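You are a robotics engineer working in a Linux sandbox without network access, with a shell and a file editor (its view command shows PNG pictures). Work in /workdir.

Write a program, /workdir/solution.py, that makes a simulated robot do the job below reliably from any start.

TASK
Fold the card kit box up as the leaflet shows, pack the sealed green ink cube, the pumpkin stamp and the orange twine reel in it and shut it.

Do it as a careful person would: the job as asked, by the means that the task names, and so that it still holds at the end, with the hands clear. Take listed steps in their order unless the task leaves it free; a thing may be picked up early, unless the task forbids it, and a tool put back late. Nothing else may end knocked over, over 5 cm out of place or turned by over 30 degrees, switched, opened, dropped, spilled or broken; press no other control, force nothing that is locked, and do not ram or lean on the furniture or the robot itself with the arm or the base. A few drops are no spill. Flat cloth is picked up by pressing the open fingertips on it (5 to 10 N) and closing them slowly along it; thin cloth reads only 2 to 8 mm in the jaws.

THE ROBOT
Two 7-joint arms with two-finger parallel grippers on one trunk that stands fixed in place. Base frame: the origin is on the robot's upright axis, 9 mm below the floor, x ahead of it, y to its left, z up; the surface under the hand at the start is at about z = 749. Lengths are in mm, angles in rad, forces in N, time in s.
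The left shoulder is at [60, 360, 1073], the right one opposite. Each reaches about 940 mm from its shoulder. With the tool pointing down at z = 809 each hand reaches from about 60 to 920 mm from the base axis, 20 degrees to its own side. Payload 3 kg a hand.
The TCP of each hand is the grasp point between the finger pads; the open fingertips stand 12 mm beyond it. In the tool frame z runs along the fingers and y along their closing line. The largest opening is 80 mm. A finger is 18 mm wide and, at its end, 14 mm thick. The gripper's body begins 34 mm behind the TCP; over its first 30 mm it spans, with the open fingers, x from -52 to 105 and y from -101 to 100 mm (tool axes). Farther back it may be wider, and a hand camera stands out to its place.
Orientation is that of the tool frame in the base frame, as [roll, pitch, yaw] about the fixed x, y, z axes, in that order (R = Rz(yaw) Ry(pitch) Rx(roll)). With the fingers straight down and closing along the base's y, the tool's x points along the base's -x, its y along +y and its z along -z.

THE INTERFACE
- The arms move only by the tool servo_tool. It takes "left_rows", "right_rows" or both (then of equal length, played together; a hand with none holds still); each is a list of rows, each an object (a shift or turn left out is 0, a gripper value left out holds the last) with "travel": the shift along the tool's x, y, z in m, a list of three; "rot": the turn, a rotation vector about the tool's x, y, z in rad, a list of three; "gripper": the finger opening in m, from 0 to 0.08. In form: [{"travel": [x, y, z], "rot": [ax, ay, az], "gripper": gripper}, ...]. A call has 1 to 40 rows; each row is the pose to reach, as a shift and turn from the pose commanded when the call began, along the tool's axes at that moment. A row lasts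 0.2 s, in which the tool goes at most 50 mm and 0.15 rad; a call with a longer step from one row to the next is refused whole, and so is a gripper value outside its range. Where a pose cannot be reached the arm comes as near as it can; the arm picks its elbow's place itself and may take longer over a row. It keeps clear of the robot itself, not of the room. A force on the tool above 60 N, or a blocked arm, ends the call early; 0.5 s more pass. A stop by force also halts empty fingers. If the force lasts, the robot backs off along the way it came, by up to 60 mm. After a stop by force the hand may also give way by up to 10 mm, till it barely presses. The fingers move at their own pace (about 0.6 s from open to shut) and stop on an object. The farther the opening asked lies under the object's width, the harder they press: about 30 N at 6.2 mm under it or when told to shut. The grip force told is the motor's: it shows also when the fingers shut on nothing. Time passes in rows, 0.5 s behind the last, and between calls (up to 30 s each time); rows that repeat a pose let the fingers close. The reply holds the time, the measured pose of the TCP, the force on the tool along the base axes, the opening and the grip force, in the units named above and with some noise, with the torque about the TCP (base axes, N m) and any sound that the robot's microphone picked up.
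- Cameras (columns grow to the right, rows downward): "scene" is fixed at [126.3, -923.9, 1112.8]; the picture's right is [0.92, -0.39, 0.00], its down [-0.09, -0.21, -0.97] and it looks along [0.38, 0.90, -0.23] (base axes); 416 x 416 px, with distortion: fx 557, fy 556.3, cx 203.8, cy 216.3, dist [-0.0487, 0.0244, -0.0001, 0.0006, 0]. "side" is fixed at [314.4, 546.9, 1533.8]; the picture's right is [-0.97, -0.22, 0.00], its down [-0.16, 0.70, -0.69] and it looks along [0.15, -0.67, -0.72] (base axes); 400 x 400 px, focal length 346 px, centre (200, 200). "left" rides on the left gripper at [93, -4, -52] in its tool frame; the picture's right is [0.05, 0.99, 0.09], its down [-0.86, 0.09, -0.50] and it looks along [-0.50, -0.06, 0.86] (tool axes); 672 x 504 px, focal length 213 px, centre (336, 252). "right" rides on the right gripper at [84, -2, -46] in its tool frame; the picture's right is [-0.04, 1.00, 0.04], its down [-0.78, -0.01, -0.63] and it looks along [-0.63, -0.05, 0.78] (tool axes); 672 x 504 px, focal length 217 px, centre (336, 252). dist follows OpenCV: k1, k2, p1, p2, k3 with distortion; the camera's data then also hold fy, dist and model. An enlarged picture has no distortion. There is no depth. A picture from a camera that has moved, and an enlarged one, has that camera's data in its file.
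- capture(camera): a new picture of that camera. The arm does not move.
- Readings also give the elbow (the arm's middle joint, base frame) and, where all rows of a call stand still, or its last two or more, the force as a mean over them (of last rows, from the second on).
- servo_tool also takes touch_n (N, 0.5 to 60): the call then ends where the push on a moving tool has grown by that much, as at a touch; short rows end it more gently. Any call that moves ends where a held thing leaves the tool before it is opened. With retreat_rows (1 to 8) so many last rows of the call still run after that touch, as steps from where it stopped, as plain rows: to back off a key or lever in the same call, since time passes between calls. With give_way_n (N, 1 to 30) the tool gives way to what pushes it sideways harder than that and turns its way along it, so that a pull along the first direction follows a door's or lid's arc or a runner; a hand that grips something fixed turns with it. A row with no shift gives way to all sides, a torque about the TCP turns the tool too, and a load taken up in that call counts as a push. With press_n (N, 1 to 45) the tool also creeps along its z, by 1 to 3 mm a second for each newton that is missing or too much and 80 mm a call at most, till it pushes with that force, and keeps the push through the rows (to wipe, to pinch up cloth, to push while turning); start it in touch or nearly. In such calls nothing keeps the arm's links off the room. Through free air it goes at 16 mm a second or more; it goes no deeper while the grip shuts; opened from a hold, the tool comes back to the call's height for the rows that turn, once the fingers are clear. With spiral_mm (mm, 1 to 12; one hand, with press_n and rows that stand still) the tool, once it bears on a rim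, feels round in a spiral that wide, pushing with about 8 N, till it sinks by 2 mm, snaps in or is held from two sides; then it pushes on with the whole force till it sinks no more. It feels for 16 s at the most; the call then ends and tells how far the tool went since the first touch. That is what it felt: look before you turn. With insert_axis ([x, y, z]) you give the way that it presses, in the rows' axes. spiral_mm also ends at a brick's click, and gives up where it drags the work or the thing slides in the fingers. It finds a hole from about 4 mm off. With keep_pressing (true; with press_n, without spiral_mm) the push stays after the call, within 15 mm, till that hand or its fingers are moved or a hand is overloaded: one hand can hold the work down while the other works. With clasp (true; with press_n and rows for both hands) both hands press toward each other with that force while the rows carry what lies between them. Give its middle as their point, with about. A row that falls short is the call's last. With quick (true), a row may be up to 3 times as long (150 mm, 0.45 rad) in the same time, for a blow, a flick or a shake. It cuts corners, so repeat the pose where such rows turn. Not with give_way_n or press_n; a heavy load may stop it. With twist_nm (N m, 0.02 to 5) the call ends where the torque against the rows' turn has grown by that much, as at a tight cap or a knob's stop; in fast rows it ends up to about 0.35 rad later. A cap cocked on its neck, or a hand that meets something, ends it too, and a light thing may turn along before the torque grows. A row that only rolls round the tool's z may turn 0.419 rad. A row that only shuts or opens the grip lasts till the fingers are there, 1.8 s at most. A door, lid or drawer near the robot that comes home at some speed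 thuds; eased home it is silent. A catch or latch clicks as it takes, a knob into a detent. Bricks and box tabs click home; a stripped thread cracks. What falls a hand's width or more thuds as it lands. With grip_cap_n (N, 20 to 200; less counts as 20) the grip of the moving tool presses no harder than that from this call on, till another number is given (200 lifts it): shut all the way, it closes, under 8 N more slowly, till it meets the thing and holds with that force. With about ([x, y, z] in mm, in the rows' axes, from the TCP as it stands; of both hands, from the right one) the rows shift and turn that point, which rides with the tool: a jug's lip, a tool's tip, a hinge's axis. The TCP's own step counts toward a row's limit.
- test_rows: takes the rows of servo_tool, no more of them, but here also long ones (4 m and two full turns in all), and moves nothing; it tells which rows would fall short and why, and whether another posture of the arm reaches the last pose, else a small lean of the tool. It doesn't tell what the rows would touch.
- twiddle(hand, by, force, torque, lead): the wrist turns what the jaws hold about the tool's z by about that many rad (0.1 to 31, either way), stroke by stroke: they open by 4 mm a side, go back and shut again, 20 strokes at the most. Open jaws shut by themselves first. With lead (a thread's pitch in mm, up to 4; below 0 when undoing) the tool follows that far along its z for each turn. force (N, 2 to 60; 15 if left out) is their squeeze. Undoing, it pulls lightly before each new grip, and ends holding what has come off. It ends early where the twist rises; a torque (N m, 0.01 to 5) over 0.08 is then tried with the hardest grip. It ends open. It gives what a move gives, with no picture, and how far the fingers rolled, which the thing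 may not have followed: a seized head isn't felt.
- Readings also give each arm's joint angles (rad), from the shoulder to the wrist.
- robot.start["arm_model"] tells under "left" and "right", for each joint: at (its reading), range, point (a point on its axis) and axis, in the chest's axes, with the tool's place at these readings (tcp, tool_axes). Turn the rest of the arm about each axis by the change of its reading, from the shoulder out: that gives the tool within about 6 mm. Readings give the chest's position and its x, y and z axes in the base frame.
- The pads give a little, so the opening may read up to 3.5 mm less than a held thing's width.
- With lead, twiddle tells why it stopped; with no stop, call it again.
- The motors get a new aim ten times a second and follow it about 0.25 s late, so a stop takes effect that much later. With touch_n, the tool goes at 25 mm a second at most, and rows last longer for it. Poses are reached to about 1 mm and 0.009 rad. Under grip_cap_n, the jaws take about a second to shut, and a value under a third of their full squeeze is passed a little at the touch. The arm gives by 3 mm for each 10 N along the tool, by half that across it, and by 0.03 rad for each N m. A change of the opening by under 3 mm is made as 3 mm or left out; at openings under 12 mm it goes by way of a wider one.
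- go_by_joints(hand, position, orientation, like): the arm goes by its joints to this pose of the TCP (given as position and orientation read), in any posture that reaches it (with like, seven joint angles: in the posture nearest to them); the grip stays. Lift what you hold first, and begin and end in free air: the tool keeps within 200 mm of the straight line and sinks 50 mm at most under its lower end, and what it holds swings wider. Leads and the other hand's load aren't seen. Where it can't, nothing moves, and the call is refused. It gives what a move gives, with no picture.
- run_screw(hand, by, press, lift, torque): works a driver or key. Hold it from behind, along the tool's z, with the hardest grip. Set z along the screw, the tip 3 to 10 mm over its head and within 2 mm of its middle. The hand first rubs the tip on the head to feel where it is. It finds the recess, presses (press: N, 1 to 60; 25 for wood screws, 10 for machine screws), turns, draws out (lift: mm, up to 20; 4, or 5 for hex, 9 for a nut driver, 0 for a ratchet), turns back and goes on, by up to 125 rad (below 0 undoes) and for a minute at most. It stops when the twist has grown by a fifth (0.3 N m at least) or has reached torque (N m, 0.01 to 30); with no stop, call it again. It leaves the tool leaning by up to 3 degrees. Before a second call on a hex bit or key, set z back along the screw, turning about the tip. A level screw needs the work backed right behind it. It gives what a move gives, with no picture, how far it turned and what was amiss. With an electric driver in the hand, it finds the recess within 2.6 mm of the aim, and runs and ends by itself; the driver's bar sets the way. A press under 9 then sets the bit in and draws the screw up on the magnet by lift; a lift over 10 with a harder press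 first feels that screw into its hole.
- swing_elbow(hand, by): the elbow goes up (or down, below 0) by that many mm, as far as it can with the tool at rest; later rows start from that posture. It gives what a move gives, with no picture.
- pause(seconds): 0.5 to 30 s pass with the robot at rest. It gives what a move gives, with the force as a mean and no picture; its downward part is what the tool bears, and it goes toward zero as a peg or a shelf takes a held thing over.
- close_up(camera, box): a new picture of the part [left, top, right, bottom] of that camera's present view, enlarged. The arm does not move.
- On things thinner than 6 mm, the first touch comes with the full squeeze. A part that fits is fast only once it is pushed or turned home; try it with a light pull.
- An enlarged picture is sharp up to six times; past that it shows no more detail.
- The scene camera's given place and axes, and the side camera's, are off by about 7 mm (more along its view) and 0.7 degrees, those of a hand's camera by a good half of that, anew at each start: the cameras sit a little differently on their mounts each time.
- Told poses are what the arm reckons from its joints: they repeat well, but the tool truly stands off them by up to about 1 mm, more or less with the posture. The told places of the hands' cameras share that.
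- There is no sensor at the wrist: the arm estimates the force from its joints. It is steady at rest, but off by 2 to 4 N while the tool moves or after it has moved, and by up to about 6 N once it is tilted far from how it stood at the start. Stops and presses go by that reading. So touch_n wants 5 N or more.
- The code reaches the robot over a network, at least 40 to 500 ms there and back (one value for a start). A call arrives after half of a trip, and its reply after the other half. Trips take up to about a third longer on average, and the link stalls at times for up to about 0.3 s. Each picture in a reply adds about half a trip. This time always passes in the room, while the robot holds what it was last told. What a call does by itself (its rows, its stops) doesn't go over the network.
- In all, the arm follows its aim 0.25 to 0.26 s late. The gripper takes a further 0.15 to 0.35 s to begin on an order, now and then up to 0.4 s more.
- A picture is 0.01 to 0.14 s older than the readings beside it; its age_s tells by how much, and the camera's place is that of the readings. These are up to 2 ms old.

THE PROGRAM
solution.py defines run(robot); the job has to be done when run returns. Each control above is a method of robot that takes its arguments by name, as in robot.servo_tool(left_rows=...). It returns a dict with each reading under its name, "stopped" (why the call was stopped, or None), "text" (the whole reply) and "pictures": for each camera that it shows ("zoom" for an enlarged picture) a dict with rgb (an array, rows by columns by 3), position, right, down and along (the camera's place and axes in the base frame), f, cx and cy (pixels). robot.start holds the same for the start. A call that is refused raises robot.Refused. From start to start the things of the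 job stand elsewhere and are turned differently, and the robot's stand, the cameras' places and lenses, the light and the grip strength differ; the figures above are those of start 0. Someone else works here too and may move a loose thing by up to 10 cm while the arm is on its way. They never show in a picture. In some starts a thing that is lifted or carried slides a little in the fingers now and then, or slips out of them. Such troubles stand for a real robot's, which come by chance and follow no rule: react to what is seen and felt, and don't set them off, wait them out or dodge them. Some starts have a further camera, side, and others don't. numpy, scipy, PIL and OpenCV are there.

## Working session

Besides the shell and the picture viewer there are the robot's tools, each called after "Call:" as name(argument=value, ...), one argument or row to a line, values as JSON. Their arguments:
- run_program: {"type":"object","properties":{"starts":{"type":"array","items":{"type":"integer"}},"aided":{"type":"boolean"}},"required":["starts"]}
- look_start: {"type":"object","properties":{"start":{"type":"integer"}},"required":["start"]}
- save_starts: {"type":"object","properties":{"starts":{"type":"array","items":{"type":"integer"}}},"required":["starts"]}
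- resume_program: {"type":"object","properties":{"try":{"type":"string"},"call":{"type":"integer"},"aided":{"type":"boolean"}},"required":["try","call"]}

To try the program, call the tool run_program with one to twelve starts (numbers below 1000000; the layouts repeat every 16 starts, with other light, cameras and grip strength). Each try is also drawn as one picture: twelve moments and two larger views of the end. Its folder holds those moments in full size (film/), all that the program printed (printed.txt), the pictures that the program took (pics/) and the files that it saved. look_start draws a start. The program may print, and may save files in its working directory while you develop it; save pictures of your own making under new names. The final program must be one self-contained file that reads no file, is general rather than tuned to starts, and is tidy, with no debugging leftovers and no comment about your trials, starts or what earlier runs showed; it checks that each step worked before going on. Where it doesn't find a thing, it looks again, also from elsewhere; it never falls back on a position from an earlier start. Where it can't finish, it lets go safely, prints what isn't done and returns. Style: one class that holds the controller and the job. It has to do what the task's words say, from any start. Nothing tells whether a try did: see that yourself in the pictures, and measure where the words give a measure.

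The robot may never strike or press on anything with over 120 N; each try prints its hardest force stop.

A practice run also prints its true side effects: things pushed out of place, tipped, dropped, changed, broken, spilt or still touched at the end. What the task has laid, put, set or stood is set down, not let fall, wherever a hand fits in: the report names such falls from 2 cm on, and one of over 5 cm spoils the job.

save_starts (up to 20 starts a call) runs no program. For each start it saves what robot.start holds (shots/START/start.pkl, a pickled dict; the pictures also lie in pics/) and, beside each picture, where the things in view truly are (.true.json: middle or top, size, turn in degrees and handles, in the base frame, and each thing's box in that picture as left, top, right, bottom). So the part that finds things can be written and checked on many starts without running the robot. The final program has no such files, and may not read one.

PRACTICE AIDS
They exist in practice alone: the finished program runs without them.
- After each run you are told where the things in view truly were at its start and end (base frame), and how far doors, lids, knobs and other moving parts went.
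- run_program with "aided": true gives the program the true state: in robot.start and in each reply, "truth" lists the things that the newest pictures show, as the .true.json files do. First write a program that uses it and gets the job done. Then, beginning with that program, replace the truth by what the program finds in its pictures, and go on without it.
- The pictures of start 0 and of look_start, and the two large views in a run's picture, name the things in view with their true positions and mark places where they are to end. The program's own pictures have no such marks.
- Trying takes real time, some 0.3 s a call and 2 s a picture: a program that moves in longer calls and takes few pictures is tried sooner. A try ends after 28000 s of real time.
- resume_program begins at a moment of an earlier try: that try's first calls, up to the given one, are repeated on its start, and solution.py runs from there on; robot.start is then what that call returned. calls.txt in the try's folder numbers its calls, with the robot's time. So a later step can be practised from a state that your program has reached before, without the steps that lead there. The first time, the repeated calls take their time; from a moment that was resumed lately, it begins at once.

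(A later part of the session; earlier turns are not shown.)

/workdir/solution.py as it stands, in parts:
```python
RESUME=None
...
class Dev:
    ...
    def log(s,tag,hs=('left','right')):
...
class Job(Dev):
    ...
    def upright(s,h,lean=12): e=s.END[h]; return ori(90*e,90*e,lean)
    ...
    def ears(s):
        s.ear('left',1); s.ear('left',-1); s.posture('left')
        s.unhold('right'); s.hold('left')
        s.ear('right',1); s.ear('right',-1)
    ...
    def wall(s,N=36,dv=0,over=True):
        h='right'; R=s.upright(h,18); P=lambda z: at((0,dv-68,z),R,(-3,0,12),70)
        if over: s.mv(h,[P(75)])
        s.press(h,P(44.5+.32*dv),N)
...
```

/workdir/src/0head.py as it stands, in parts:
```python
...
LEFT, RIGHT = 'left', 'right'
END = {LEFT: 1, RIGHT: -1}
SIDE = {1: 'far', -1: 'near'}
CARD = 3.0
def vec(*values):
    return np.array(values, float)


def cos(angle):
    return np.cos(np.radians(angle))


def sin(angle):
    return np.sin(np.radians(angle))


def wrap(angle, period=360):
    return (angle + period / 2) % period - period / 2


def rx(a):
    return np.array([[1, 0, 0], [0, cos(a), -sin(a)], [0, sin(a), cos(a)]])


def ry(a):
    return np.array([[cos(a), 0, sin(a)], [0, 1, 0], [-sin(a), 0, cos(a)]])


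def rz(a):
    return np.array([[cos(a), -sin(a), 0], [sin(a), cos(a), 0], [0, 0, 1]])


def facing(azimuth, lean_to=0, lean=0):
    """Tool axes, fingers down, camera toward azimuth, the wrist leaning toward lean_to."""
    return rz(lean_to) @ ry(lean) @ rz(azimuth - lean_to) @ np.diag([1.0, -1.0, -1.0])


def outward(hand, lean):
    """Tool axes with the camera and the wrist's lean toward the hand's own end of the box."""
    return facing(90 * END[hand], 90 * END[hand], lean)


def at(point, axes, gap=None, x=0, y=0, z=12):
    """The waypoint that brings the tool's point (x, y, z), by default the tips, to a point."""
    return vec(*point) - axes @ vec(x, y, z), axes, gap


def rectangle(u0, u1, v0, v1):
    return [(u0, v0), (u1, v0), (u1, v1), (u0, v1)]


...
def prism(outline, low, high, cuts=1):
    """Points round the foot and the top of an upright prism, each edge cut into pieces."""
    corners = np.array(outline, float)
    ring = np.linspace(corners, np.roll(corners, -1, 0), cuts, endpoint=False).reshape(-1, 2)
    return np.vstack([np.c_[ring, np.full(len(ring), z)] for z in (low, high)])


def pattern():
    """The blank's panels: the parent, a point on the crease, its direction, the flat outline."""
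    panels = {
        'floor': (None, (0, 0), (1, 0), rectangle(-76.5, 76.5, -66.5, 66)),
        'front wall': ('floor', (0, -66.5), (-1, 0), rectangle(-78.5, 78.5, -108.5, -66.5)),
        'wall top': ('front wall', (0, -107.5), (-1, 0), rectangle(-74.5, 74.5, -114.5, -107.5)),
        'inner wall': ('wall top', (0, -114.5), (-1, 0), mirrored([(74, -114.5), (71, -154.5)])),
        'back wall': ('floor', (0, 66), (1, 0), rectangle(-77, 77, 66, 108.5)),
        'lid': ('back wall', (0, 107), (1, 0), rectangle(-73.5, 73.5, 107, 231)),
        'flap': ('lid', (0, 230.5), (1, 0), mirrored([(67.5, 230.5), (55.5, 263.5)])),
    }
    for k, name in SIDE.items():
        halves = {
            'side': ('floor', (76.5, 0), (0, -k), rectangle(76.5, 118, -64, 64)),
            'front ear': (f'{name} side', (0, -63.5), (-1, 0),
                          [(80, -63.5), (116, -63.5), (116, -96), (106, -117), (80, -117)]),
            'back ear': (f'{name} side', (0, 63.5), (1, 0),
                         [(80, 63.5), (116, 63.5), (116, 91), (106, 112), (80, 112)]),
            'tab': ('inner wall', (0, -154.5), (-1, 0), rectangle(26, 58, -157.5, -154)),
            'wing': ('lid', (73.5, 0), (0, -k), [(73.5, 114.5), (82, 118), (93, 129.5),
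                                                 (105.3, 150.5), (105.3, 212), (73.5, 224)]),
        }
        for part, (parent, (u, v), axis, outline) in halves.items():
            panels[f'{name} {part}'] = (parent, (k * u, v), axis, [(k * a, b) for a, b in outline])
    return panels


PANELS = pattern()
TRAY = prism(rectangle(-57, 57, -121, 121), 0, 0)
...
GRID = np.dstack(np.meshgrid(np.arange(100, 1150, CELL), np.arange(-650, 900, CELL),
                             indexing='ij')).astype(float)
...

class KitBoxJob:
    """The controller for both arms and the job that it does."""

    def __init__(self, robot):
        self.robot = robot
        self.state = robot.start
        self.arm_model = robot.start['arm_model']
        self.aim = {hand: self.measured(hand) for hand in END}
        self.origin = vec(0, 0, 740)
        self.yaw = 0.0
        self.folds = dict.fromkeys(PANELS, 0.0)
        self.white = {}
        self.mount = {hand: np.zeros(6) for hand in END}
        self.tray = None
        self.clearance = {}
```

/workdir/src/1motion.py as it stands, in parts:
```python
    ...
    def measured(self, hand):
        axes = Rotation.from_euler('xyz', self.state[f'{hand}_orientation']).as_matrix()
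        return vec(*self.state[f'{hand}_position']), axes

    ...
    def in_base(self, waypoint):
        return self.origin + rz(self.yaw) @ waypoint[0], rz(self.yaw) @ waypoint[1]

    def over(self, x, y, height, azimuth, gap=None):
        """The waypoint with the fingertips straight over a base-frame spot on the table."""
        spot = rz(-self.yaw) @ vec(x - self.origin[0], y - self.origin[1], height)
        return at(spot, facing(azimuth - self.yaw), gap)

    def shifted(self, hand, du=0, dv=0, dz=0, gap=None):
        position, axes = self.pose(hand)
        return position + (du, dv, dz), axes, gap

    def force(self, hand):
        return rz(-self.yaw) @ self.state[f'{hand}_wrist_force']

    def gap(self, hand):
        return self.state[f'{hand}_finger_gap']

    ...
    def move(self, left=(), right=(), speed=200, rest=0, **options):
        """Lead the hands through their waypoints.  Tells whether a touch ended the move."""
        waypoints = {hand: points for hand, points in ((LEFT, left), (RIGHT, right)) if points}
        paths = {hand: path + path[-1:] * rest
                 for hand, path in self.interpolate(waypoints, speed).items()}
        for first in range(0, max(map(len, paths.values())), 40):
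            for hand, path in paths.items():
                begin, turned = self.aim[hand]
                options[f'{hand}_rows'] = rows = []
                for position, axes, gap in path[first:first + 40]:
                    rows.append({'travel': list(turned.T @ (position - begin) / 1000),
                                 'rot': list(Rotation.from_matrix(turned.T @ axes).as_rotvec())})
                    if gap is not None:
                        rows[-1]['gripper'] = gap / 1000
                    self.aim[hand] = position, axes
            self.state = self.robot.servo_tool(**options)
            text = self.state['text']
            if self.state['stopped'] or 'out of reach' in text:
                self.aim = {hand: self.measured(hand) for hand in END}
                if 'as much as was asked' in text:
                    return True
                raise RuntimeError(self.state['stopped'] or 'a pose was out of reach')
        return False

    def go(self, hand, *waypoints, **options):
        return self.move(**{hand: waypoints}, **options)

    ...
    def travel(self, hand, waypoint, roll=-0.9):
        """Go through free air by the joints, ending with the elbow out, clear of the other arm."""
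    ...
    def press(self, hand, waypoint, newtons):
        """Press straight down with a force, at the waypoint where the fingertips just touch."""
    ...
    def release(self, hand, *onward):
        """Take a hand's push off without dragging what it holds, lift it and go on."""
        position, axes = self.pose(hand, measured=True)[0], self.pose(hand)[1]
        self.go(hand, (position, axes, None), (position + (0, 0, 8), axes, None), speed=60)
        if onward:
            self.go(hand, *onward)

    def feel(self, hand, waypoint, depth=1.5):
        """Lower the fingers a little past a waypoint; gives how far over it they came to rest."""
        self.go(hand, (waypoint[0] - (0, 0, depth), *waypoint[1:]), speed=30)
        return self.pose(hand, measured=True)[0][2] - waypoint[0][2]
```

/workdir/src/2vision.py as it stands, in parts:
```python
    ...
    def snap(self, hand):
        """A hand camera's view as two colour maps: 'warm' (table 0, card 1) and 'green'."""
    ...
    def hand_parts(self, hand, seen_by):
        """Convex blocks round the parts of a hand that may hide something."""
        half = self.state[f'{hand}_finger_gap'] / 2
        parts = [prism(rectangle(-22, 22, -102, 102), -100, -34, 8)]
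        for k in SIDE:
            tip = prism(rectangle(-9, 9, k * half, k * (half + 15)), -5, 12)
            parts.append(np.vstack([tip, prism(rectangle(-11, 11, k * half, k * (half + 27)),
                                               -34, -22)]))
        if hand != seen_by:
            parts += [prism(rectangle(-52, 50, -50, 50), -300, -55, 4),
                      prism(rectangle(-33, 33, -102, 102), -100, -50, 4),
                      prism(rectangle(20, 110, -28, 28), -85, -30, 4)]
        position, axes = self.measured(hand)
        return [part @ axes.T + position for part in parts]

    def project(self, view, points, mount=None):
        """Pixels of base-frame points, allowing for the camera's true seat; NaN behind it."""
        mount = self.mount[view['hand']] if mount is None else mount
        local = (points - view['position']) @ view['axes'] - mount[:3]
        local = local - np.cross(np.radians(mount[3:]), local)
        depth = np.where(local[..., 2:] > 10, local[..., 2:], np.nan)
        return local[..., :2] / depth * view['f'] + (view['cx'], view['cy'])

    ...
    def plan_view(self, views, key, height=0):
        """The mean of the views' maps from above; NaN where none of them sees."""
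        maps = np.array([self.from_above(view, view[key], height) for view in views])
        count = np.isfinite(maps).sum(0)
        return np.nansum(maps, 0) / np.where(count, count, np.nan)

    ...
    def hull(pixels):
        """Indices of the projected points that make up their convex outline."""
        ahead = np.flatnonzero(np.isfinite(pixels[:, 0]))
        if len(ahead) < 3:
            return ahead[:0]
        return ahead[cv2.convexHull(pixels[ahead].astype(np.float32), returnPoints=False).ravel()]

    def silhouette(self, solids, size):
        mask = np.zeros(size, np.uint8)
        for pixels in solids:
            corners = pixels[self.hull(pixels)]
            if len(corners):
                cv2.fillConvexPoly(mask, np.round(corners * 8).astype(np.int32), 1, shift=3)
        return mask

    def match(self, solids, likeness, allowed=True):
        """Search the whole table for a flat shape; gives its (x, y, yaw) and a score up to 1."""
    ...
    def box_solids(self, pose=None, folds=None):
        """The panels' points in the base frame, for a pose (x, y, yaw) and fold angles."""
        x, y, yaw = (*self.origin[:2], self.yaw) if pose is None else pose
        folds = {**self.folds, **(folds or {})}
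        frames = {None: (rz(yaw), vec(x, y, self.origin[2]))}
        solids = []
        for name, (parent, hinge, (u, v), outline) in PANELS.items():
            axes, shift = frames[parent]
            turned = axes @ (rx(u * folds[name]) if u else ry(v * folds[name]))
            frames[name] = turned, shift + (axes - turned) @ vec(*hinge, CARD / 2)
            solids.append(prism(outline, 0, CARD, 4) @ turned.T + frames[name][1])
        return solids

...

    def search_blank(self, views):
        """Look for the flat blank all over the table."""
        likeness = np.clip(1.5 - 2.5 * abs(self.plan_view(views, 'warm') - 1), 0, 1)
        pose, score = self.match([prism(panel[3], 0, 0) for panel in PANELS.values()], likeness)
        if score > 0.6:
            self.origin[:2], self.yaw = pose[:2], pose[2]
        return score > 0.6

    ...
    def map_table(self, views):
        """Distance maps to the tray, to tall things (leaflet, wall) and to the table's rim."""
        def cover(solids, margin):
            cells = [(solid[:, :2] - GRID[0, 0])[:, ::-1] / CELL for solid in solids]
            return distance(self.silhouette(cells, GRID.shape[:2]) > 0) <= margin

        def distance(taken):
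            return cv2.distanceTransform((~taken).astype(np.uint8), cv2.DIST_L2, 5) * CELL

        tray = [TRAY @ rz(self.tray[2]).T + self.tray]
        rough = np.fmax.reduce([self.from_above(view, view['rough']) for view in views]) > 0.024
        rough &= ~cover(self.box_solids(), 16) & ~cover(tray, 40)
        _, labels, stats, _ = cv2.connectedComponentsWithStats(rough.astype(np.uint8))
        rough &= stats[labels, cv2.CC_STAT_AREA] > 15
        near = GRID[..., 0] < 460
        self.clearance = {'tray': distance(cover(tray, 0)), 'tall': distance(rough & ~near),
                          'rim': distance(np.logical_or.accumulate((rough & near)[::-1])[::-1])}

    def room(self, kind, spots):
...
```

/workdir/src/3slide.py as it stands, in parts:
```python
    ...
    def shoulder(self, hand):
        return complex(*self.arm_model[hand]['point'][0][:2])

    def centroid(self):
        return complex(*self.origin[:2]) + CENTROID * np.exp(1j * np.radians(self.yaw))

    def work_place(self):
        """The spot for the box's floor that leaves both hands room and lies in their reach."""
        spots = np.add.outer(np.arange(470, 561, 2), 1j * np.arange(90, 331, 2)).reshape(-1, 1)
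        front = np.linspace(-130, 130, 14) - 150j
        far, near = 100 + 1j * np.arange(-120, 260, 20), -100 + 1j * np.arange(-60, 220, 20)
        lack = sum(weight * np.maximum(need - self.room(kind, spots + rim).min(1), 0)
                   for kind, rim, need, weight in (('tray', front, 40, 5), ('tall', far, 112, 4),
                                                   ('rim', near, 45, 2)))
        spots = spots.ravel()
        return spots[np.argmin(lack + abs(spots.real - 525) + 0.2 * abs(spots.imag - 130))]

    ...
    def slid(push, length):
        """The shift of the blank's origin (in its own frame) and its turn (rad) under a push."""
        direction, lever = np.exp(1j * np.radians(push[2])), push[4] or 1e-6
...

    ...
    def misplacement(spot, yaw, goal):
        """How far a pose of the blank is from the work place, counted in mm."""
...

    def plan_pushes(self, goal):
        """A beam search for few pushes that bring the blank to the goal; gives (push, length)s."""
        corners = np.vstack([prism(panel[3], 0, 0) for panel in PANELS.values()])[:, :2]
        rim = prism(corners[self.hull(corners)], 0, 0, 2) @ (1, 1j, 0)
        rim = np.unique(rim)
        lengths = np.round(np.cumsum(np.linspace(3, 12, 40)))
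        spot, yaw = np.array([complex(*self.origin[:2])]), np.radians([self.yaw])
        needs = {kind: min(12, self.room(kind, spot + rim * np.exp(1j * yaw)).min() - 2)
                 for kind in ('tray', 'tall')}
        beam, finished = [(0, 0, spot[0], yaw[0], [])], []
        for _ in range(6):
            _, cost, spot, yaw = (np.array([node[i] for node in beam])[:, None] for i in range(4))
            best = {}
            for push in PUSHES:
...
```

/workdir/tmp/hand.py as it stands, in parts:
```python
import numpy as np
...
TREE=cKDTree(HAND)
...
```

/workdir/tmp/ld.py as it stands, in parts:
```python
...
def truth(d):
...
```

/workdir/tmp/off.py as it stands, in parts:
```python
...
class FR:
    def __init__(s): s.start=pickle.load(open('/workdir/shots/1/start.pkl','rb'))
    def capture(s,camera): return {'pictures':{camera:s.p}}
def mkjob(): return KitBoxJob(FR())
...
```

```bash
cd /workdir && python3 - <<'E'
s=open('src/2vision.py').read()
s=s.replace("""        self.clearance = {'tray': distance(cover(tray, 0)), 'tall': distance(rough & ~near),
                          'rim': distance(np.logical_or.accumulate((rough & near)[::-1])[::-1])}
""","""        beyond = np.logical_or.accumulate((rough & near)[::-1])[::-1].astype(np.uint8)
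        beyond = cv2.morphologyEx(beyond, cv2.MORPH_CLOSE, np.ones((1, 75))) > 0
        self.clearance = {'tray': distance(cover(tray, 0)), 'tall': distance(rough & ~near),
                          'rim': distance(beyond)}
""")
s=s.replace("""        for name, (parent, hinge, (u, v), outline) in PANELS.items():""","""        for name, (parent, hinge, (u, v), points) in PANELS.items():""").replace("solids.append(prism(outline, 0, CARD, 4) @","solids.append(points @")
s=s.replace("self.match([prism(panel[3], 0, 0) for panel in PANELS.values()], likeness)","self.match([panel[3] for panel in PANELS.values()], likeness)")
s=s.replace("    def search_blank(self, views):",'''    def overlap(self, views, pose=None, folds=None):
        """How many more card pixels than others the box would cover in the views."""
        solids = self.box_solids(pose, folds)
        total = 0
        for view in views:
            warm = view['warm'][::2, ::2]
            mask = self.silhouette([self.project(view, solid) / 2 for solid in solids], warm.shape)
            total += np.nansum(np.clip(warm[mask > 0], 0.3, 0.9) - 0.6) / 0.3
        return total

    def locate(self, expected=None, hands=(LEFT, RIGHT)):
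        """Look where the box is, and measure the folds for which an expected angle is given."""
        def draw(values, view):
            solids = self.box_solids(values[:3], dict(zip(loose, values[3:])))
            return [self.project(view, solid) for solid in solids]

        expected = expected or {}
        self.folds.update(expected)
        loose = [name for name in PANELS if self.folds[name] and name not in self.locked]
        views = [self.snap(hand) for hand in hands]
        pose = vec(*self.origin[:2], self.yaw)
        for strides in ((), (48, 48, 24, 24, 24, 12, 12, 12, 6, 6)):
            for stride in strides:
                steps = (np.argwhere(np.ones((3, 3, 3))) - 1) * stride * (1, 1, 0.3)
                pose = max(pose + steps, key=lambda near: self.overlap(views, near))
            for name, angle in expected.items():
                self.folds[name] = max(range(1, 112, 6), key=lambda a: self.overlap(
                    views, pose, {name: a}) - 0.5 * abs(a - angle))
            values, quality = self.fit(
                draw, np.r_[pose, [self.folds[name] for name in loose]],
                [15, 15, 5] + [4] * len(loose), views, [np.clip(v['warm'], 0, 1) for v in views])
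            if quality > 0.65:
                self.origin[:2], self.yaw = values[:2], wrap(values[2])
                self.folds.update(zip(loose, values[3:]))
                return
            self.folds.update(expected)
        raise RuntimeError('the box does not look as it should')

    def search_blank(self, views):''')
open('src/2vision.py','w').write(s)
s=open('src/0head.py').read()
s=s.replace("    return panels\n","    return {name: (*panel[:3], prism(panel[3], 0, CARD, 4)) for name, panel in panels.items()}\n").replace("its direction, the flat outline.","its direction, the rim's points.")
s=s.replace("        self.white = {}\n","        self.locked = {}\n        self.packed = set()\n        self.clicks = 0\n        self.white = {}\n")
s=s.replace('''

class KitBoxJob:''','''
# The goods' usual length, width and height, and their places in the box: u, v, hand azimuth.
CUBE, STAMP, REEL = 'ink cube', 'stamp', 'twine reel'
SIZES = {STAMP: (44, 32, 24), CUBE: (32, 32, 22), REEL: (38, 38, 26)}
PLACES = {STAMP: (0, 14, (270,)), CUBE: (-41, -3, (180, 360)), REEL: (42, -3, (180, 360))}


class KitBoxJob:''')
open('src/0head.py','w').write(s)
s=open('src/1motion.py').read()
s=s.replace("            text = self.state['text']\n","            text = self.state['text']\n            self.clicks += text.partition('heard:')[2].split('\\n')[0].count('click')\n")
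s+='''    def stand_by(self, expected=None):
        """Lift the hands to their look-outs before and behind the box, and look at it."""
        lookouts = {LEFT: at((0, 235, 150), outward(LEFT, 0), 80),
                    RIGHT: at((0, -75, 120), outward(RIGHT, 5), 80)}
        self.move(**{hand: [point] for hand, point in lookouts.items()}, speed=240)
        for hand, point in lookouts.items():
            self.aim[hand] = self.measured(hand)
            if not -1.3 < self.state[f'{hand}_joint angles'][4] < -0.6:
                self.travel(hand, point)
        self.locate(expected)

    def require(self, name, low, high=180):
        if not low <= self.folds[name] <= high:
            raise RuntimeError(f'the {name} stands at {self.folds[name]:.0f} degrees')

'''
open('src/1motion.py','w').write(s)
s=open('src/3slide.py').read()
s=s.replace("""        front = np.linspace(-130, 130, 14) - 150j
        far, near = 100 + 1j * np.arange(-120, 260, 20), -100 + 1j * np.arange(-60, 220, 20)
""","""        front = np.linspace(-80, 80, 9) - (66j if self.locked else 152j)
        far, near = 100 + 1j * np.arange(-120, 310, 20), -100 + 1j * np.arange(-60, 220, 20)
""").replace("('tall', far, 112, 4)","('tall', far, 92, 4)")
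s=s.replace("""        corners = np.vstack([prism(panel[3], 0, 0) for panel in PANELS.values()])[:, :2]
        rim = prism(corners[self.hull(corners)], 0, 0, 2) @ (1, 1j, 0)
        rim = np.unique(rim)
""","""        corners = np.vstack([panel[3] for panel in PANELS.values()])[:, :2]
        rim = np.unique(prism(corners[self.hull(corners)], 0, 0, 2) @ (1, 1j, 0))
""")
s+='''    def azimuth(self, hand):
        """Where a hand's camera points, counted on through the range that its wrist can turn."""
        x, y, _ = self.aim[hand][1][:, 0]
        middle = 200 - 80 * END[hand]
        return middle + wrap(np.degrees(np.arctan2(y, x)) - middle)

    def hover(self, hand, spot, height, azimuth, gap=None):
        """Bring an upright hand over a base-frame spot, turning it the way its wrist allows."""
        x, y, z = self.aim[hand][0]
        halfway = (vec(x, y, z - self.origin[2] - 12, self.azimuth(hand))
                   + (spot.real, spot.imag, height, azimuth)) / 2
        self.go(hand, self.over(*halfway, gap),
                self.over(spot.real, spot.imag, height, azimuth, gap), speed=240)

    def survey(self):
        """Find the blank and the tray from high up, and map the free part of the table."""
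        views = []
        for x, y in ((400, 230), (520, 300), (600, 160)):
            self.move(**{hand: [self.over(x, y * END[hand], 340, 180, 80)] for hand in END},
                      speed=240)
            views += [self.snap(hand) for hand in END]
            if self.search_blank(views[-2:]) and self.search_tray(views[-2:]):
                break
        else:
            raise RuntimeError('the blank and the tray were not both found')
        self.hover(RIGHT, 400 - 350j, 280, 270)
        close = []
        for height, azimuth in ((200, 180), (150, 250), (110, 90)):
            self.hover(LEFT, self.centroid(), height, azimuth)
            close.append(self.snap(LEFT))
        self.locate(hands=[LEFT])
        spot = self.centroid()
        self.hover(LEFT, spot, 45, 90, 30)
        if not self.go(LEFT, self.over(spot.real, spot.imag, -40, 90), speed=25, touch_n=7):
            raise RuntimeError('the table was not felt')
        self.go(LEFT, self.shifted(LEFT, dz=-2), speed=30)
        self.origin[2] = self.measured(LEFT)[0][2] - 12 - CARD
        self.hover(LEFT, spot, 100, 90, 80)
        if self.calibrate(close + views[-2:]) < 0.7:
            raise RuntimeError('the views of the blank do not agree')
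        self.search_tray(views[-2:])
        self.map_table(views[-2:])

    def push_blank(self, push, length):
        """Push the blank's rim with two fingertips that glide just over the table."""
        def point(along, height, back=0):
            shift, turn = self.slid(push, along)
            spot = complex(*push[:2]) - (8.75 + back) * np.exp(1j * np.radians(push[2]))
            spot = shift + spot * np.exp(1j * turn)
            return at((spot.real, spot.imag, height), facing(azimuth + np.degrees(turn)), push[3])

        azimuth = push[2]
        shift, turn = self.slid(push, length)
        radial = complex(*self.in_base(point(length / 2, 0))[0][:2]) - self.shoulder(LEFT)
        easy = np.angle(radial, deg=True) + 135 - self.yaw - np.degrees(turn) / 2
        azimuth = easy + wrap(azimuth - easy, 180)
        start = complex(*self.in_base(point(0, 0, 7))[0][:2])
        self.hover(LEFT, start, 50, azimuth + self.yaw, push[3])
        self.go(LEFT, point(0, 8, 7))
        height = self.feel(LEFT, point(0, 0, 7), 2)
        if height < 2:
            height = max(height, -1) + 1.2
            self.go(LEFT, point(0, height, 7), point(0, height),
                    *(point(along, height) for along in np.linspace(0, length, 2 + int(length / 27))
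                      [1:]), speed=70)
            self.go(LEFT, point(length, height, 5), point(length, 45, 5))
            self.origin += rz(self.yaw) @ (shift.real, shift.imag, 0)
            self.yaw += np.degrees(turn)
        else:
            self.go(LEFT, point(0, 45, 7))

    def lay_out(self):
        """Slide the blank to the work place and calibrate both hand cameras on it."""
        self.survey()
        goal = self.work_place()
        for _ in range(16):
            if self.misplacement(complex(*self.origin[:2]), np.radians(self.yaw), goal) < 9:
                break
            self.push_blank(*self.plan_pushes(goal)[0])
            self.hover(LEFT, self.centroid(), 150, np.clip(self.azimuth(LEFT), 40, 230), 80)
            self.aim[LEFT] = self.measured(LEFT)
            self.locate(hands=[LEFT])
        else:
            raise RuntimeError('the blank did not come to its work place')
        views = []
        for hand, v, height, azimuth in ((LEFT, 50, 120, 180), (LEFT, 50, 170, 20),
                                         (LEFT, 235, 150, 90), (RIGHT, 0, 170, 180),
                                         (RIGHT, -10, 110, 360), (RIGHT, -40, 120, 270)):
            spot = complex(*self.origin[:2]) + 1j * v
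            self.hover(hand, spot, height, azimuth, 80)
            views.append(self.snap(hand))
        if self.calibrate(views) < 0.7:
            raise RuntimeError('the views of the blank do not agree')
        self.stand_by()

'''
open('src/3slide.py','w').write(s)
E
cat > src/4fold.py <<'E'
    # ------------------------------------------------------------------ folding

    def hold_floor(self, hand, newtons):
        """Pin the box's floor to the table near the hand's own end."""
        axes, v = outward(hand, 12), 40 * END[hand]
        self.go(hand, at((0, v, 70), axes, 60))
        self.press(hand, at((0, v, CARD + 1.8), axes), newtons)

    def hold_wall(self, newtons, lean=18):
        """Pin the box to the table with the right hand on top of its front wall."""
        axes = outward(RIGHT, lean)
        self.go(RIGHT, at((0, -68, 75), axes, 70, x=-3))
        self.press(RIGHT, at((0, -68, 44.5), axes, x=-2.5), newtons)

    @staticmethod
    def arc(point, centre, radius, lift, angles):
        return [point(centre + radius * cos(a), lift + radius * sin(a)) for a in angles]

    def pry(self, hand, point, length, newtons=16):
        """Lift a flat panel's edge with a pad's friction, so that it stays a little off the table.

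        point(w, z) puts the pad's lower corner w from the crease.  The pad ends low before the
        raised edge.  Gives how far the crease gave way to the push.
        """
        away = point(length + 8, 0)[0] - point(length + 7, 0)[0]
        self.go(hand, point(length + 7, 60), point(length + 7, 8), speed=240)
        height = self.feel(hand, point(length + 7, 0), 2) + 0.2
        if height > 2.8:
            raise RuntimeError('a finger came down on the card')
        self.go(hand, point(length + 7, height), point(length + 4, height), speed=30)
        unloaded, w, lack = self.force(hand), length, newtons
        for _ in range(3):
            w -= min(5, lack / 2)
            self.go(hand, point(w, height), speed=30)
            lack = newtons - (self.force(hand) - unloaded) @ away
            if lack < 2:
                break
        give = max(w - length + 7, -4)
        self.go(hand, *self.arc(point, give, length - 7, 0, (12, 24, 36, 45)), speed=20, rest=1)
        self.go(hand, point(give + length + 2, 18), point(give + length + 4, 2.5), speed=100)
        return give

    def fold_side(self, k):
        """Fold a side up: the near one with the right hand, the far one with the left."""
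        def point(w, z, gap=74):
            return at((k * (76.5 + w), 45 * END[hand], z), ry(4.5 * k) @ outward(hand, 0), gap,
                      y=gap / 2)

        hand, holder = (LEFT, RIGHT)[::k]
        name = f'{SIDE[k]} side'
        self.hold_floor(holder, 38)
        if self.folds[name] < 15:
            give = self.pry(hand, point, 41.5)
        else:
            give = 0
            self.go(hand, point(48, 60), point(48, 6))
        self.go(hand, *self.arc(point, give, 37, -3, (20, 32, 45, 60)), point(give + 3.5, 29, 50),
                point(give - 12, 27, 50), speed=40, rest=8)
        self.go(hand, point(26, 32, 50), point(28, 70, 50))
        self.release(holder, self.shifted(holder, dz=80))
        self.stand_by({name: 57})
        self.require(name, 45)

    def fold_ears(self, hand):
        """Fold in the two ears at a hand's own end of the box."""
        def point(u, v, z, tilt=0):
            return at((k * u, END[hand] * v, z), ry(-tilt * (k > 0)) @ outward(hand, 10), 0)

        holder, end = (RIGHT, 'back') if hand == LEFT else (LEFT, 'front')
        names = {k: f'{SIDE[k]} {end} ear' for k in SIDE}
        self.hold_floor(holder, 28)
        for k, name in names.items():
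            if self.folds[name] < 45:
                self.go(hand, point(120, 92, 75, 12), point(120, 92, 22, 12), speed=240)
                self.go(hand, point(95, 100, 22, 6), point(70, 97, 25), point(52, 80, 30),
                        point(49, 63.5, 30), speed=80, rest=8)
                self.go(hand, point(40, 100, 35), point(40, 105, 75))
        self.release(holder, self.shifted(holder, dz=80))
        self.stand_by(dict.fromkeys(names.values(), 59))
        for name in names.values():
            self.require(name, 45)

    def hold_far_side(self):
        """With the left hand, hold the far side upright and pin the floor down."""
        def point(u, z):
            position = at((0, 26, z), axes, x=8.75, y=-54)[0]
            position[0] = at((u, 0, 0), axes, y=40, z=-5)[0][0]
            return position, axes, 80

        axes = ry(-6) @ outward(LEFT, 20)
        self.hold_floor(RIGHT, 26)
        self.go(LEFT, point(108, 65), point(108, 14))
        self.go(LEFT, point(77, 12), speed=80)
        self.press(LEFT, point(76.5, CARD), 32)
        self.release(RIGHT, at((0, -55, 75), outward(RIGHT, 12)),
                     at((0, -90, 90), outward(RIGHT, 12)))

    def crease_front_wall(self):
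        """Pry the front's rim up, pinch it and lead the front wall upright."""
        def point(w, z, lean=5, gap=60):
            return at((-25, -107.5 - w, z), facing(180, 270, lean), gap, y=-gap / 2)

        def held(angle, lean, gap=0):
            return at((-25, -66.5 - 41 * cos(angle), 1.5 + 41 * sin(angle)),
                      facing(180, 270, lean), gap, z=42)

        self.travel(RIGHT, point(56, 90))
        self.pry(RIGHT, point, 49.5, 12)
        self.go(RIGHT, point(42, 9), point(35, 18), point(27, 25, 10), point(19, 30, 16),
                *(point(13, 30, 20, gap) for gap in (60, 50, 40, 30, 20, 10)), speed=40)
        self.go(RIGHT, held(2, 20), rest=3, grip_cap_n=20)
        if self.gap(RIGHT) < 1.2:
            raise RuntimeError('the front wall is not between the fingers')
        self.go(RIGHT, *(held(*step) for step in ((15, 20), (30, 20), (45, 20), (60, 17),
                                                  (75, 12), (90, 5), (100, 3))), speed=40, rest=8)
        self.go(RIGHT, held(85, 10, 40), speed=60, rest=2)
        self.go(RIGHT, self.shifted(RIGHT, 0, -30, 35, 80))

    def roll_inner_wall(self):
        """One right finger holds the near side while the other rolls the wall over the ears."""
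        def point(u, d, z, turn=0, tilt=24, lean=16):
            axes = rz(turn) @ ry(-tilt) @ outward(RIGHT, lean)
            position = at((0, d - 66.5, z), axes, y=-40)[0]
            position[0] = at((u, 0, 0), axes, y=40)[0][0]
            return position, axes, 80

        self.go(RIGHT, point(-114, -75, 100), point(-114, -70, 60), speed=150)
        self.go(RIGHT, point(-114, -34, 58, -10), point(-114, -13, 58, -17), speed=60)
        self.go(RIGHT, point(-79, -11, 58, -17), point(-78.5, 0, 60, -12), speed=50)
        self.go(RIGHT, point(-78.5, 14, 61, -4, 24, 14), point(-78, 30, 55, 0, 20, 10),
                point(-78, 40, 46, 0, 14, 7), point(-78, 42, 36, 0, 8, 4), speed=40)

    def lock_inner_wall(self):
        """Straddle the rolled wall, squeeze it flat and push it down till both tabs click."""
        def inner(d, z, turn, tilt=0, gap=80):
            return at((2, d - 66.5, z), rz(turn) @ ry(tilt) @ facing(270), gap, y=-gap / 2)

        def astride(z, gap):
            return at((2, -63, z), facing(360), gap)

        self.clicks = 0
        self.go(RIGHT, inner(42, 36, 0, 10), inner(38, 35, 45, 11), inner(32, 33, 90, 9))
        self.go(RIGHT, inner(30, 25, 90), inner(26, 21, 90, gap=60), inner(22, 20, 90, gap=40),
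                speed=60)
        self.go(RIGHT, astride(17, 30), astride(17, 22), speed=30, rest=2)
        for _ in range(3):
            self.go(RIGHT, astride(17, 28), astride(10, 28), speed=30)
            self.go(RIGHT, astride(10, 0), rest=4, grip_cap_n=200)
            self.go(RIGHT, astride(-7, 0), speed=20, grip_cap_n=20)
            self.go(RIGHT, (self.pose(RIGHT, measured=True)[0], facing(360), 0), speed=60)
            if self.clicks >= 2:
                break
        self.go(RIGHT, self.shifted(RIGHT, gap=40), rest=3)
        self.go(RIGHT, astride(70, 40))
        if self.clicks < 2:
            raise RuntimeError('the tabs did not click into their slots')

    def fold_front(self):
        """Fold the front wall up, roll the inner wall over the ears and lock it."""
        self.hold_far_side()
        if self.folds['front wall'] < 30:
            self.crease_front_wall()
            self.folds.update({'far side': 84, 'far front ear': 78, 'inner wall': 2})
            self.locate({'front wall': 44, 'wall top': 18})
            self.require('front wall', 30)
        self.roll_inner_wall()
        self.release(LEFT, self.shifted(LEFT, 10, 10, 70), self.shifted(LEFT, 0, 130, 110))
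        self.lock_inner_wall()
        locked = {'front wall': 90, 'wall top': 80, 'inner wall': 99, 'far side': 88,
                  'near side': 88, 'far front ear': 90, 'near front ear': 90}
        self.folds.update(locked)
        self.stand_by({'front wall': 90, 'far side': 88, 'near side': 88})
        for name in ('front wall', 'far side', 'near side'):
            self.require(name, 78)
        self.locked = locked
        self.folds.update(locked)

    def carry_box(self):
        """If the box is off its work place, slide it there by its front wall."""
        def astride(z, gap):
            return at((0, -63, z), facing(360), gap)

        goal = self.work_place()
        if self.misplacement(complex(*self.origin[:2]), np.radians(self.yaw), goal) < 9:
            return
        self.go(RIGHT, astride(70, 40), astride(22, 40))
        self.go(RIGHT, astride(22, 0), rest=3, grip_cap_n=20)
        if self.gap(RIGHT) < 6:
            raise RuntimeError('the front wall is not between the fingers')
        self.origin[:2], self.yaw = (goal.real, goal.imag), 0
        self.go(RIGHT, self.shifted(RIGHT, dz=1), astride(23, 0), astride(22, 0), speed=100)
        self.go(RIGHT, astride(22, 40), rest=3)
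        self.go(RIGHT, astride(70, 40))
        self.stand_by()

    def tuck_back_ears(self):
        """Bend the back ears far over, so that they rest square and clear of the back wall."""
        def point(angle):
            return at((k * (75 - 44 * sin(angle)), 63.5 + 44 * cos(angle) + 9 * sin(angle), 24),
                      axes)

        axes = outward(LEFT, 10)
        self.carry_box()
        self.hold_wall(28)
        for k in SIDE:
            self.go(LEFT, at((70 * k, 115, 70), axes, 0), at((70 * k, 115, 24), axes))
            self.go(LEFT, *map(point, (70, 90, 110, 130, 145)), speed=60, rest=5)
            self.go(LEFT, point(110), point(80), at((30 * k, 95, 70), axes))
        self.release(RIGHT)
        self.stand_by({'far back ear': 88, 'near back ear': 88})
        for k in SIDE:
            self.require(f'{SIDE[k]} back ear', 72)

    def crease_back_wall(self):
        """Pry the lid's flap up as a handle, and lead the back wall upright and down again."""
        def point(w, z, gap=74, lean=None):
            if lean is None:
                lean = 4.5 if w > 39 else min(4.5, 5.3 - 0.82 * z)
            return at((0, 230.5 + w, z), facing(180, 90, lean), gap, y=gap / 2)

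        def held(angle, gap=0):
            return at((0, give + 66 + 164.5 * cos(angle), 20.5 + 164.5 * sin(angle)), facing(180),
                      gap)

        self.hold_wall(36)
        self.travel(LEFT, point(42, 90))
        give = self.pry(LEFT, point, 33.5)
        self.go(LEFT, *self.arc(point, give, 30, -3, (15, 30, 45, 60)), point(give + 2, 22),
                speed=40)
        self.go(LEFT, *(point(give + 2, 22, *step) for step in
                        ((60, -11), (45, -8), (30, -5), (20, -2), (10, 0))), speed=60, rest=1)
        self.go(LEFT, held(0), rest=3, grip_cap_n=20)
        if self.gap(LEFT) < 1.2:
            raise RuntimeError('the flap is not between the fingers')
        self.go(LEFT, *map(held, range(10, 91, 10)), speed=150)
        self.go(LEFT, *map(held, range(80, -1, -10)), speed=150)
        self.go(LEFT, held(0, 40), rest=3)
        self.go(LEFT, at((0, 245, 70), facing(180), 50))
        self.release(RIGHT)
        self.stand_by({'back wall': 7, 'flap': 37})
        self.require('flap', 18)

    def fold_flap(self):
        """Bend the flap right over, so that it rests square to the lid."""
        def point(w, z):
            return at((0, 230.5 + w, z), outward(LEFT, 10), 50, x=-8.75)

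        self.go(LEFT, point(40, 70), point(40, 9), speed=240)
        self.go(LEFT, point(22, 14), point(3, 21),
                *self.arc(point, 0, 21, 1, (105, 125, 145, 160, 175)), speed=40, rest=5)
        self.go(LEFT, point(-10, 22), point(23, 35), point(30, 70))

    def fold_wing(self, k):
        """Bend a wing only square: it springs half back and later holds the lid by friction."""
        def point(w, z):
            lean = np.clip(max((z - 20) * 0.5, (18 - w) * 0.8), 0, 15)
            return at((k * (73.5 + w), 202, z), ry(4.5 * k) @ outward(LEFT, lean), 74, y=37 * k)

        if self.folds[f'{SIDE[k]} wing'] < 15:
            give = self.pry(LEFT, point, 31.5)
        else:
            give = 0
            self.go(LEFT, point(38, 60), point(38, 4))
        self.go(LEFT, *self.arc(point, give, 28, -3, (15, 30, 45, 60)), point(give + 3, 21),
                point(give - 2, 21), speed=40, rest=2)
        self.go(LEFT, point(28, 28), point(28, 70))

    def fold_lid_rims(self):
        """Fold the flap and the wings in while the right hand pins the lid to the table."""
        axes = outward(RIGHT, 18)
        self.go(RIGHT, at((0, 128, 75), axes, 60, x=8.75))
        self.press(RIGHT, at((0, 128, CARD), axes, x=8.75), 40)
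        if self.folds['flap'] < 75:
            self.fold_flap()
        for k in SIDE:
            if self.folds[f'{SIDE[k]} wing'] < 32:
                self.fold_wing(k)
        self.go(LEFT, at((0, 240, 100), outward(LEFT, 5)))
        self.release(RIGHT, self.shifted(RIGHT, 0, -10, 90))
        self.stand_by({'back wall': 9, 'flap': 92, 'far wing': 44, 'near wing': 44})
        self.require('flap', 75)
        for k in SIDE:
            self.require(f'{SIDE[k]} wing', 32)

    @staticmethod
    def on_lid(wall, lid, d, lean):
        """The left fingertips on the lid's outside, d from its crease, at the given folds."""
        slope = wall + lid
        off = 1.5 + max(0, 17.5 * sin(slope + lean - 180))
        return at((0, 66 + 41 * cos(wall) + d * cos(slope) + off * sin(slope),
                   1.5 + 41 * sin(wall) + d * sin(slope) - off * cos(slope)),
                  outward(LEFT, lean), 70, x=-8.75)

    def raise_lid(self):
        """Push the lid up from behind till the back wall stands, and let it rest open."""
        def point(angle, radius, lean):
            return at((0, 66 + radius * cos(angle), 1.5 + radius * sin(angle)),
                      outward(LEFT, lean), 70, x=-8.75)

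        self.hold_wall(34)
        self.go(LEFT, point(20, 196, 15), point(2, 180, 15))
        self.go(LEFT, point(2, 166, 15), point(8, 162, 20), point(20, 160, 28), speed=60)
        self.go(LEFT, *(self.on_lid(*step) for step in (
            (22, 18, 105, 40), (40, 30, 80, 42), (60, 35, 55, 40), (80, 35, 40, 35),
            (97, 30, 35, 30))), speed=80, rest=8)
        self.go(LEFT, self.on_lid(60, 25, 45, 40), self.on_lid(30, 20, 70, 42),
                at((0, 200, 90), outward(LEFT, 25)))
        self.release(RIGHT)
        self.folds['lid'] = 18
        self.stand_by({'back wall': 45})
        self.require('back wall', 30)

E
cat > src/5pack.py <<'E'
    # ------------------------------------------------------------------ packing

    def goods_likeness(self, view):
        """How much each pixel off the box looks like goods rather than tray or table."""
        box = self.silhouette([self.project(view, solid) for solid in self.box_solids()],
                              view['warm'].shape)
        likeness = np.maximum(np.clip((view['warm'] - 0.45) / 0.45, 0, 1),
                              np.clip(view['green'], 0, 1))
        return np.where(cv2.dilate(box, np.ones((9, 9))), np.float32('nan'), likeness)

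    def fit_good(self, name, start, spread, views):
        """Fit x, y, yaw, length, width and the top's height of one of the goods to the views."""
        def draw(values, view):
            x, y, yaw, length, width, top = values
            solid = prism(unit * (length / 2, width / 2), 4, top)
            return [self.project(view, solid @ rz(yaw).T + (x, y, self.origin[2]))]

        turns = np.arange(0, 360, 20)
        unit = np.c_[cos(turns), sin(turns)] if name == REEL else np.array(rectangle(-1, 1, -1, 1))
        return self.fit(draw, start, spread, views, list(map(self.goods_likeness, views)),
                        (10, 8, 6, 4, 3, 3))

    def search_goods(self, views):
        """The goods that lie outside the box, by name, each as fit_good gives it."""
        for view in views:
            view['goods'] = self.goods_likeness(view)
        goods, warm, green = (np.nan_to_num(self.plan_view(views, key, 27))
                              for key in ('goods', 'warm', 'green'))
        goods *= (self.clearance['tall'] > 12) & (self.clearance['rim'] > 12)
        alone = cv2.blur(goods, (17, 17)) < 0.65
        colours = {CUBE: green > 0.5, STAMP: warm > 2, REEL: (warm > 1.05) & (green < 0.5)}
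        found = {}
        for name, colour in colours.items():
            if name in self.packed:
                continue
            score = alone * cv2.GaussianBlur(goods * (1 + colour), (0, 0), 1.8)
            for other in found.values():
                score *= np.linalg.norm(GRID - other[:2], axis=2) > 32
            if score.max() > 0.8:
                spot = GRID[np.unravel_index(score.argmax(), score.shape)]
                length, width, height = SIZES[name]
                fits = [self.fit_good(name, vec(*spot, yaw, length, width, height + 4),
                                      (10, 10, 40, 3, 3, 3), views) for yaw in range(0, 180, 30)]
                values, quality = max(fits, key=lambda result: result[1])
                if quality > 0.5:
                    found[name] = values
        return found

    def find_goods(self, name):
        """Look over the tray, then round it, till the named one of the goods is seen."""
        tray, box = complex(*self.tray[:2]), complex(*self.origin[:2])
        for spot, height in ((tray, 165), ((tray + box) / 2, 200), (tray - 60, 280)):
            views = []
            for azimuth in (270, 180):
                self.hover(RIGHT, spot, height, azimuth, 80)
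                views.append(self.snap(RIGHT))
            goods = self.search_goods(views)
            if name in goods:
                return goods
        raise RuntimeError(f'the {name} was not found')

    def choose_grip(self, name, goods):
        """The hand's turn against a thing and the width to grip, with most room for the fingers."""
        x, y, yaw, length, width, _ = goods[name]
        others = [values for other, values in goods.items() if other != name]
        grips = []
        for turn in range(0, 360, 15 if name == REEL else 90):
            span = length if turn % 180 == 90 else width
            azimuth = 260 + wrap(yaw + turn - 260)
            heading = np.exp(1j * np.radians(azimuth))
            fingers = complex(x, y) + heading * 1j * (span / 2 + 16) * vec(1, -1)
            body = complex(x, y) + heading * np.array([105, 100j, -100j])
            room = min([12, self.room('tall', body).min() - 15]
                       + [abs(fingers - complex(*o[:2])).min() - np.hypot(*o[3:5]) / 2 - 10
                          for o in others])
            if 135 < azimuth < 375:
                grips.append((room - abs(azimuth - 240) / 30 - 2 * span, turn, span))
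        return max(grips)[1:]

    def pick(self, name):
        """Grip one of the goods; gives the fingertips' height over its foot and its width."""
        goods = self.find_goods(name)
        turn, span = self.choose_grip(name, goods)
        values = goods[name]
        self.hover(RIGHT, complex(*values[:2]), 55, 260 + wrap(values[2] + turn - 260), 80)
        values, quality = self.fit_good(name, values, (4, 4, 6, 0.1, 0.1, 0.1), [self.snap(RIGHT)])
        if quality < 0.5:
            raise RuntimeError(f'the {name} is no longer where it was seen')
        x, y, azimuth = values[0], values[1], values[2] + turn
        fingers = (rz(-self.tray[2]) @ ((x, y, 0) - self.tray + rz(azimuth) @ (0, k * span / 2 + k * 16, 0))
                   for k in SIDE)
        height = 8 if all((abs(finger[:2]) < (32, 92)).all() for finger in fingers) else 13.5
        self.go(RIGHT, self.over(x, y, values[5] + 8, azimuth, min(span + 18, 80)), rest=2)
        if self.go(RIGHT, self.over(x, y, height, azimuth), speed=25, touch_n=7):
            raise RuntimeError(f'a finger met something beside the {name}')
        self.go(RIGHT, self.shifted(RIGHT, gap=0), rest=3, grip_cap_n=22)
        if abs(self.gap(RIGHT) - span) > 8:
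            raise RuntimeError(f'the {name} is not squarely between the fingers')
        return height - 4, self.gap(RIGHT)

    def pack(self, name):
        """Carry one of the goods low over the wall and set it down on the box's floor."""
        foot, width = self.pick(name)
        u, v, azimuths = PLACES[name]
        azimuth = min(azimuths, key=lambda a: abs(a - self.azimuth(RIGHT)))
        for height in (foot + 50, foot + 62, foot + 70):
            self.go(RIGHT, self.shifted(RIGHT, dz=height + 12 - self.pose(RIGHT)[0][2]), speed=100)
            spot = self.origin + rz(self.yaw) @ (u, v, 0)
            self.hover(RIGHT, complex(*spot[:2]), height, azimuth + self.yaw)
            self.locate()
            if np.linalg.norm(self.pose(RIGHT)[0][:2] - (u, v)) < 6:
                break
        else:
            raise RuntimeError('the box does not stay in its place')
        self.go(RIGHT, at((u, v, foot + CARD + 14), facing(azimuth)), speed=80)
        landed = self.go(RIGHT, at((u, v, foot - 4), facing(azimuth)), speed=20, touch_n=5)
        height = self.pose(RIGHT, measured=True)[0][2] - 12 - foot - CARD
        if not landed or height > 13 or abs(self.gap(RIGHT) - width) > 6:
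            raise RuntimeError(f'the {name} was not set down on the floor of the box')
        self.go(RIGHT, self.shifted(RIGHT, gap=width + 9), rest=3)
        self.packed.add(name)
        self.go(RIGHT, self.shifted(RIGHT, dz=35), self.shifted(RIGHT, 0, -15, 60), speed=100)
        self.stand_by()

E
cat > src/6shut.py <<'E'
    # ------------------------------------------------------------------ shutting

    def lid_opening(self):
        return 180 - self.folds['back wall'] - self.folds['lid']

    def lower_lid(self):
        """Push the lid over with the left palm, squeeze both wings in and lower them in the box."""
        def far(u, opening, lean=0, back=0):
            axes, tilt = ry(lean) @ facing(127), rx(17 - opening)
            tcp = vec(u - (axes @ (8.75, -14, 12))[0], 35, 0)
            tcp[2] = (34 + ((72 if lean else 22, 0, 0) - tcp) @ axes[:, 2]) / axes[2, 2]
            ridge = vec(0, 66 + back - 123.5 * cos(opening), 43.8 + 123.5 * sin(opening))
            return ridge + tilt @ tcp, tilt @ axes, 0

        def near(u, opening, lean=0):
            return at((-u, 66 - 98 * cos(opening) - 35 * sin(opening),
                       42.5 + 98 * sin(opening) - 35 * cos(opening)),
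                      rx(20 - opening) @ facing(180, 180, lean), 20, x=-8.75, y=-24)

        wide, aside = 53, at((-150, -140, 85), facing(215), 20)
        self.carry_box()
        self.hold_wall(25, lean=26)
        self.go(LEFT, (vec(60, 245, 120), facing(127), 0), (vec(116, 235, 90), facing(127), 0))
        self.go(LEFT, (vec(118, 112, 90), facing(127), 0), speed=100)
        self.go(LEFT, far(101, wide), speed=60)
        self.folds.update({'back wall': 47, 'lid': 25})
        self.release(RIGHT, self.shifted(RIGHT, -20, -40, 28, 20), aside, near(150, wide),
                     near(102, wide))
        try:
            self.move([far(85, wide)], [near(85, wide)], speed=30)
            for u in (69, 67, 65):
                self.move([far(u, wide, 21)], [near(u + 1, wide, 8)], speed=20)
                if (self.force(LEFT) - self.force(RIGHT))[0] > 16:
                    break
            for opening in (40, 33, 26):
                self.move([far(u, opening, 21)], [near(u + 1, opening, 8)], speed=25)
                if (self.force(LEFT) + self.force(RIGHT))[2] > 16:
                    self.move([far(u, wide, 21)], [near(u + 1, wide, 8)], speed=40)
                    raise RuntimeError('a wing came down on a wall')
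        except RuntimeError:
            self.move([far(86, wide), far(104, wide)], [near(86, wide), near(104, wide)], speed=40)
            self.go(RIGHT, near(150, wide), aside)
            self.go(LEFT, far(104, wide, back=60), (vec(100, 140, 160), facing(127), 0),
                    (vec(80, 240, 160), facing(127), 0), speed=100)
            raise
        self.move([far(97, 26)], [near(100, 26, 8)], speed=30)
        self.go(LEFT, far(97, 23), speed=20)
        self.move([self.shifted(LEFT, 5, 0, 30), self.shifted(LEFT, 0, 100, 40)],
                  [self.shifted(RIGHT, -10, -30, 10), at((-110, -130, 95), facing(225))])
        self.folds.update({'back wall': 88, 'far wing': 88, 'near wing': 88})
        self.stand_by({'lid': 68, 'far wing': 88, 'near wing': 88})
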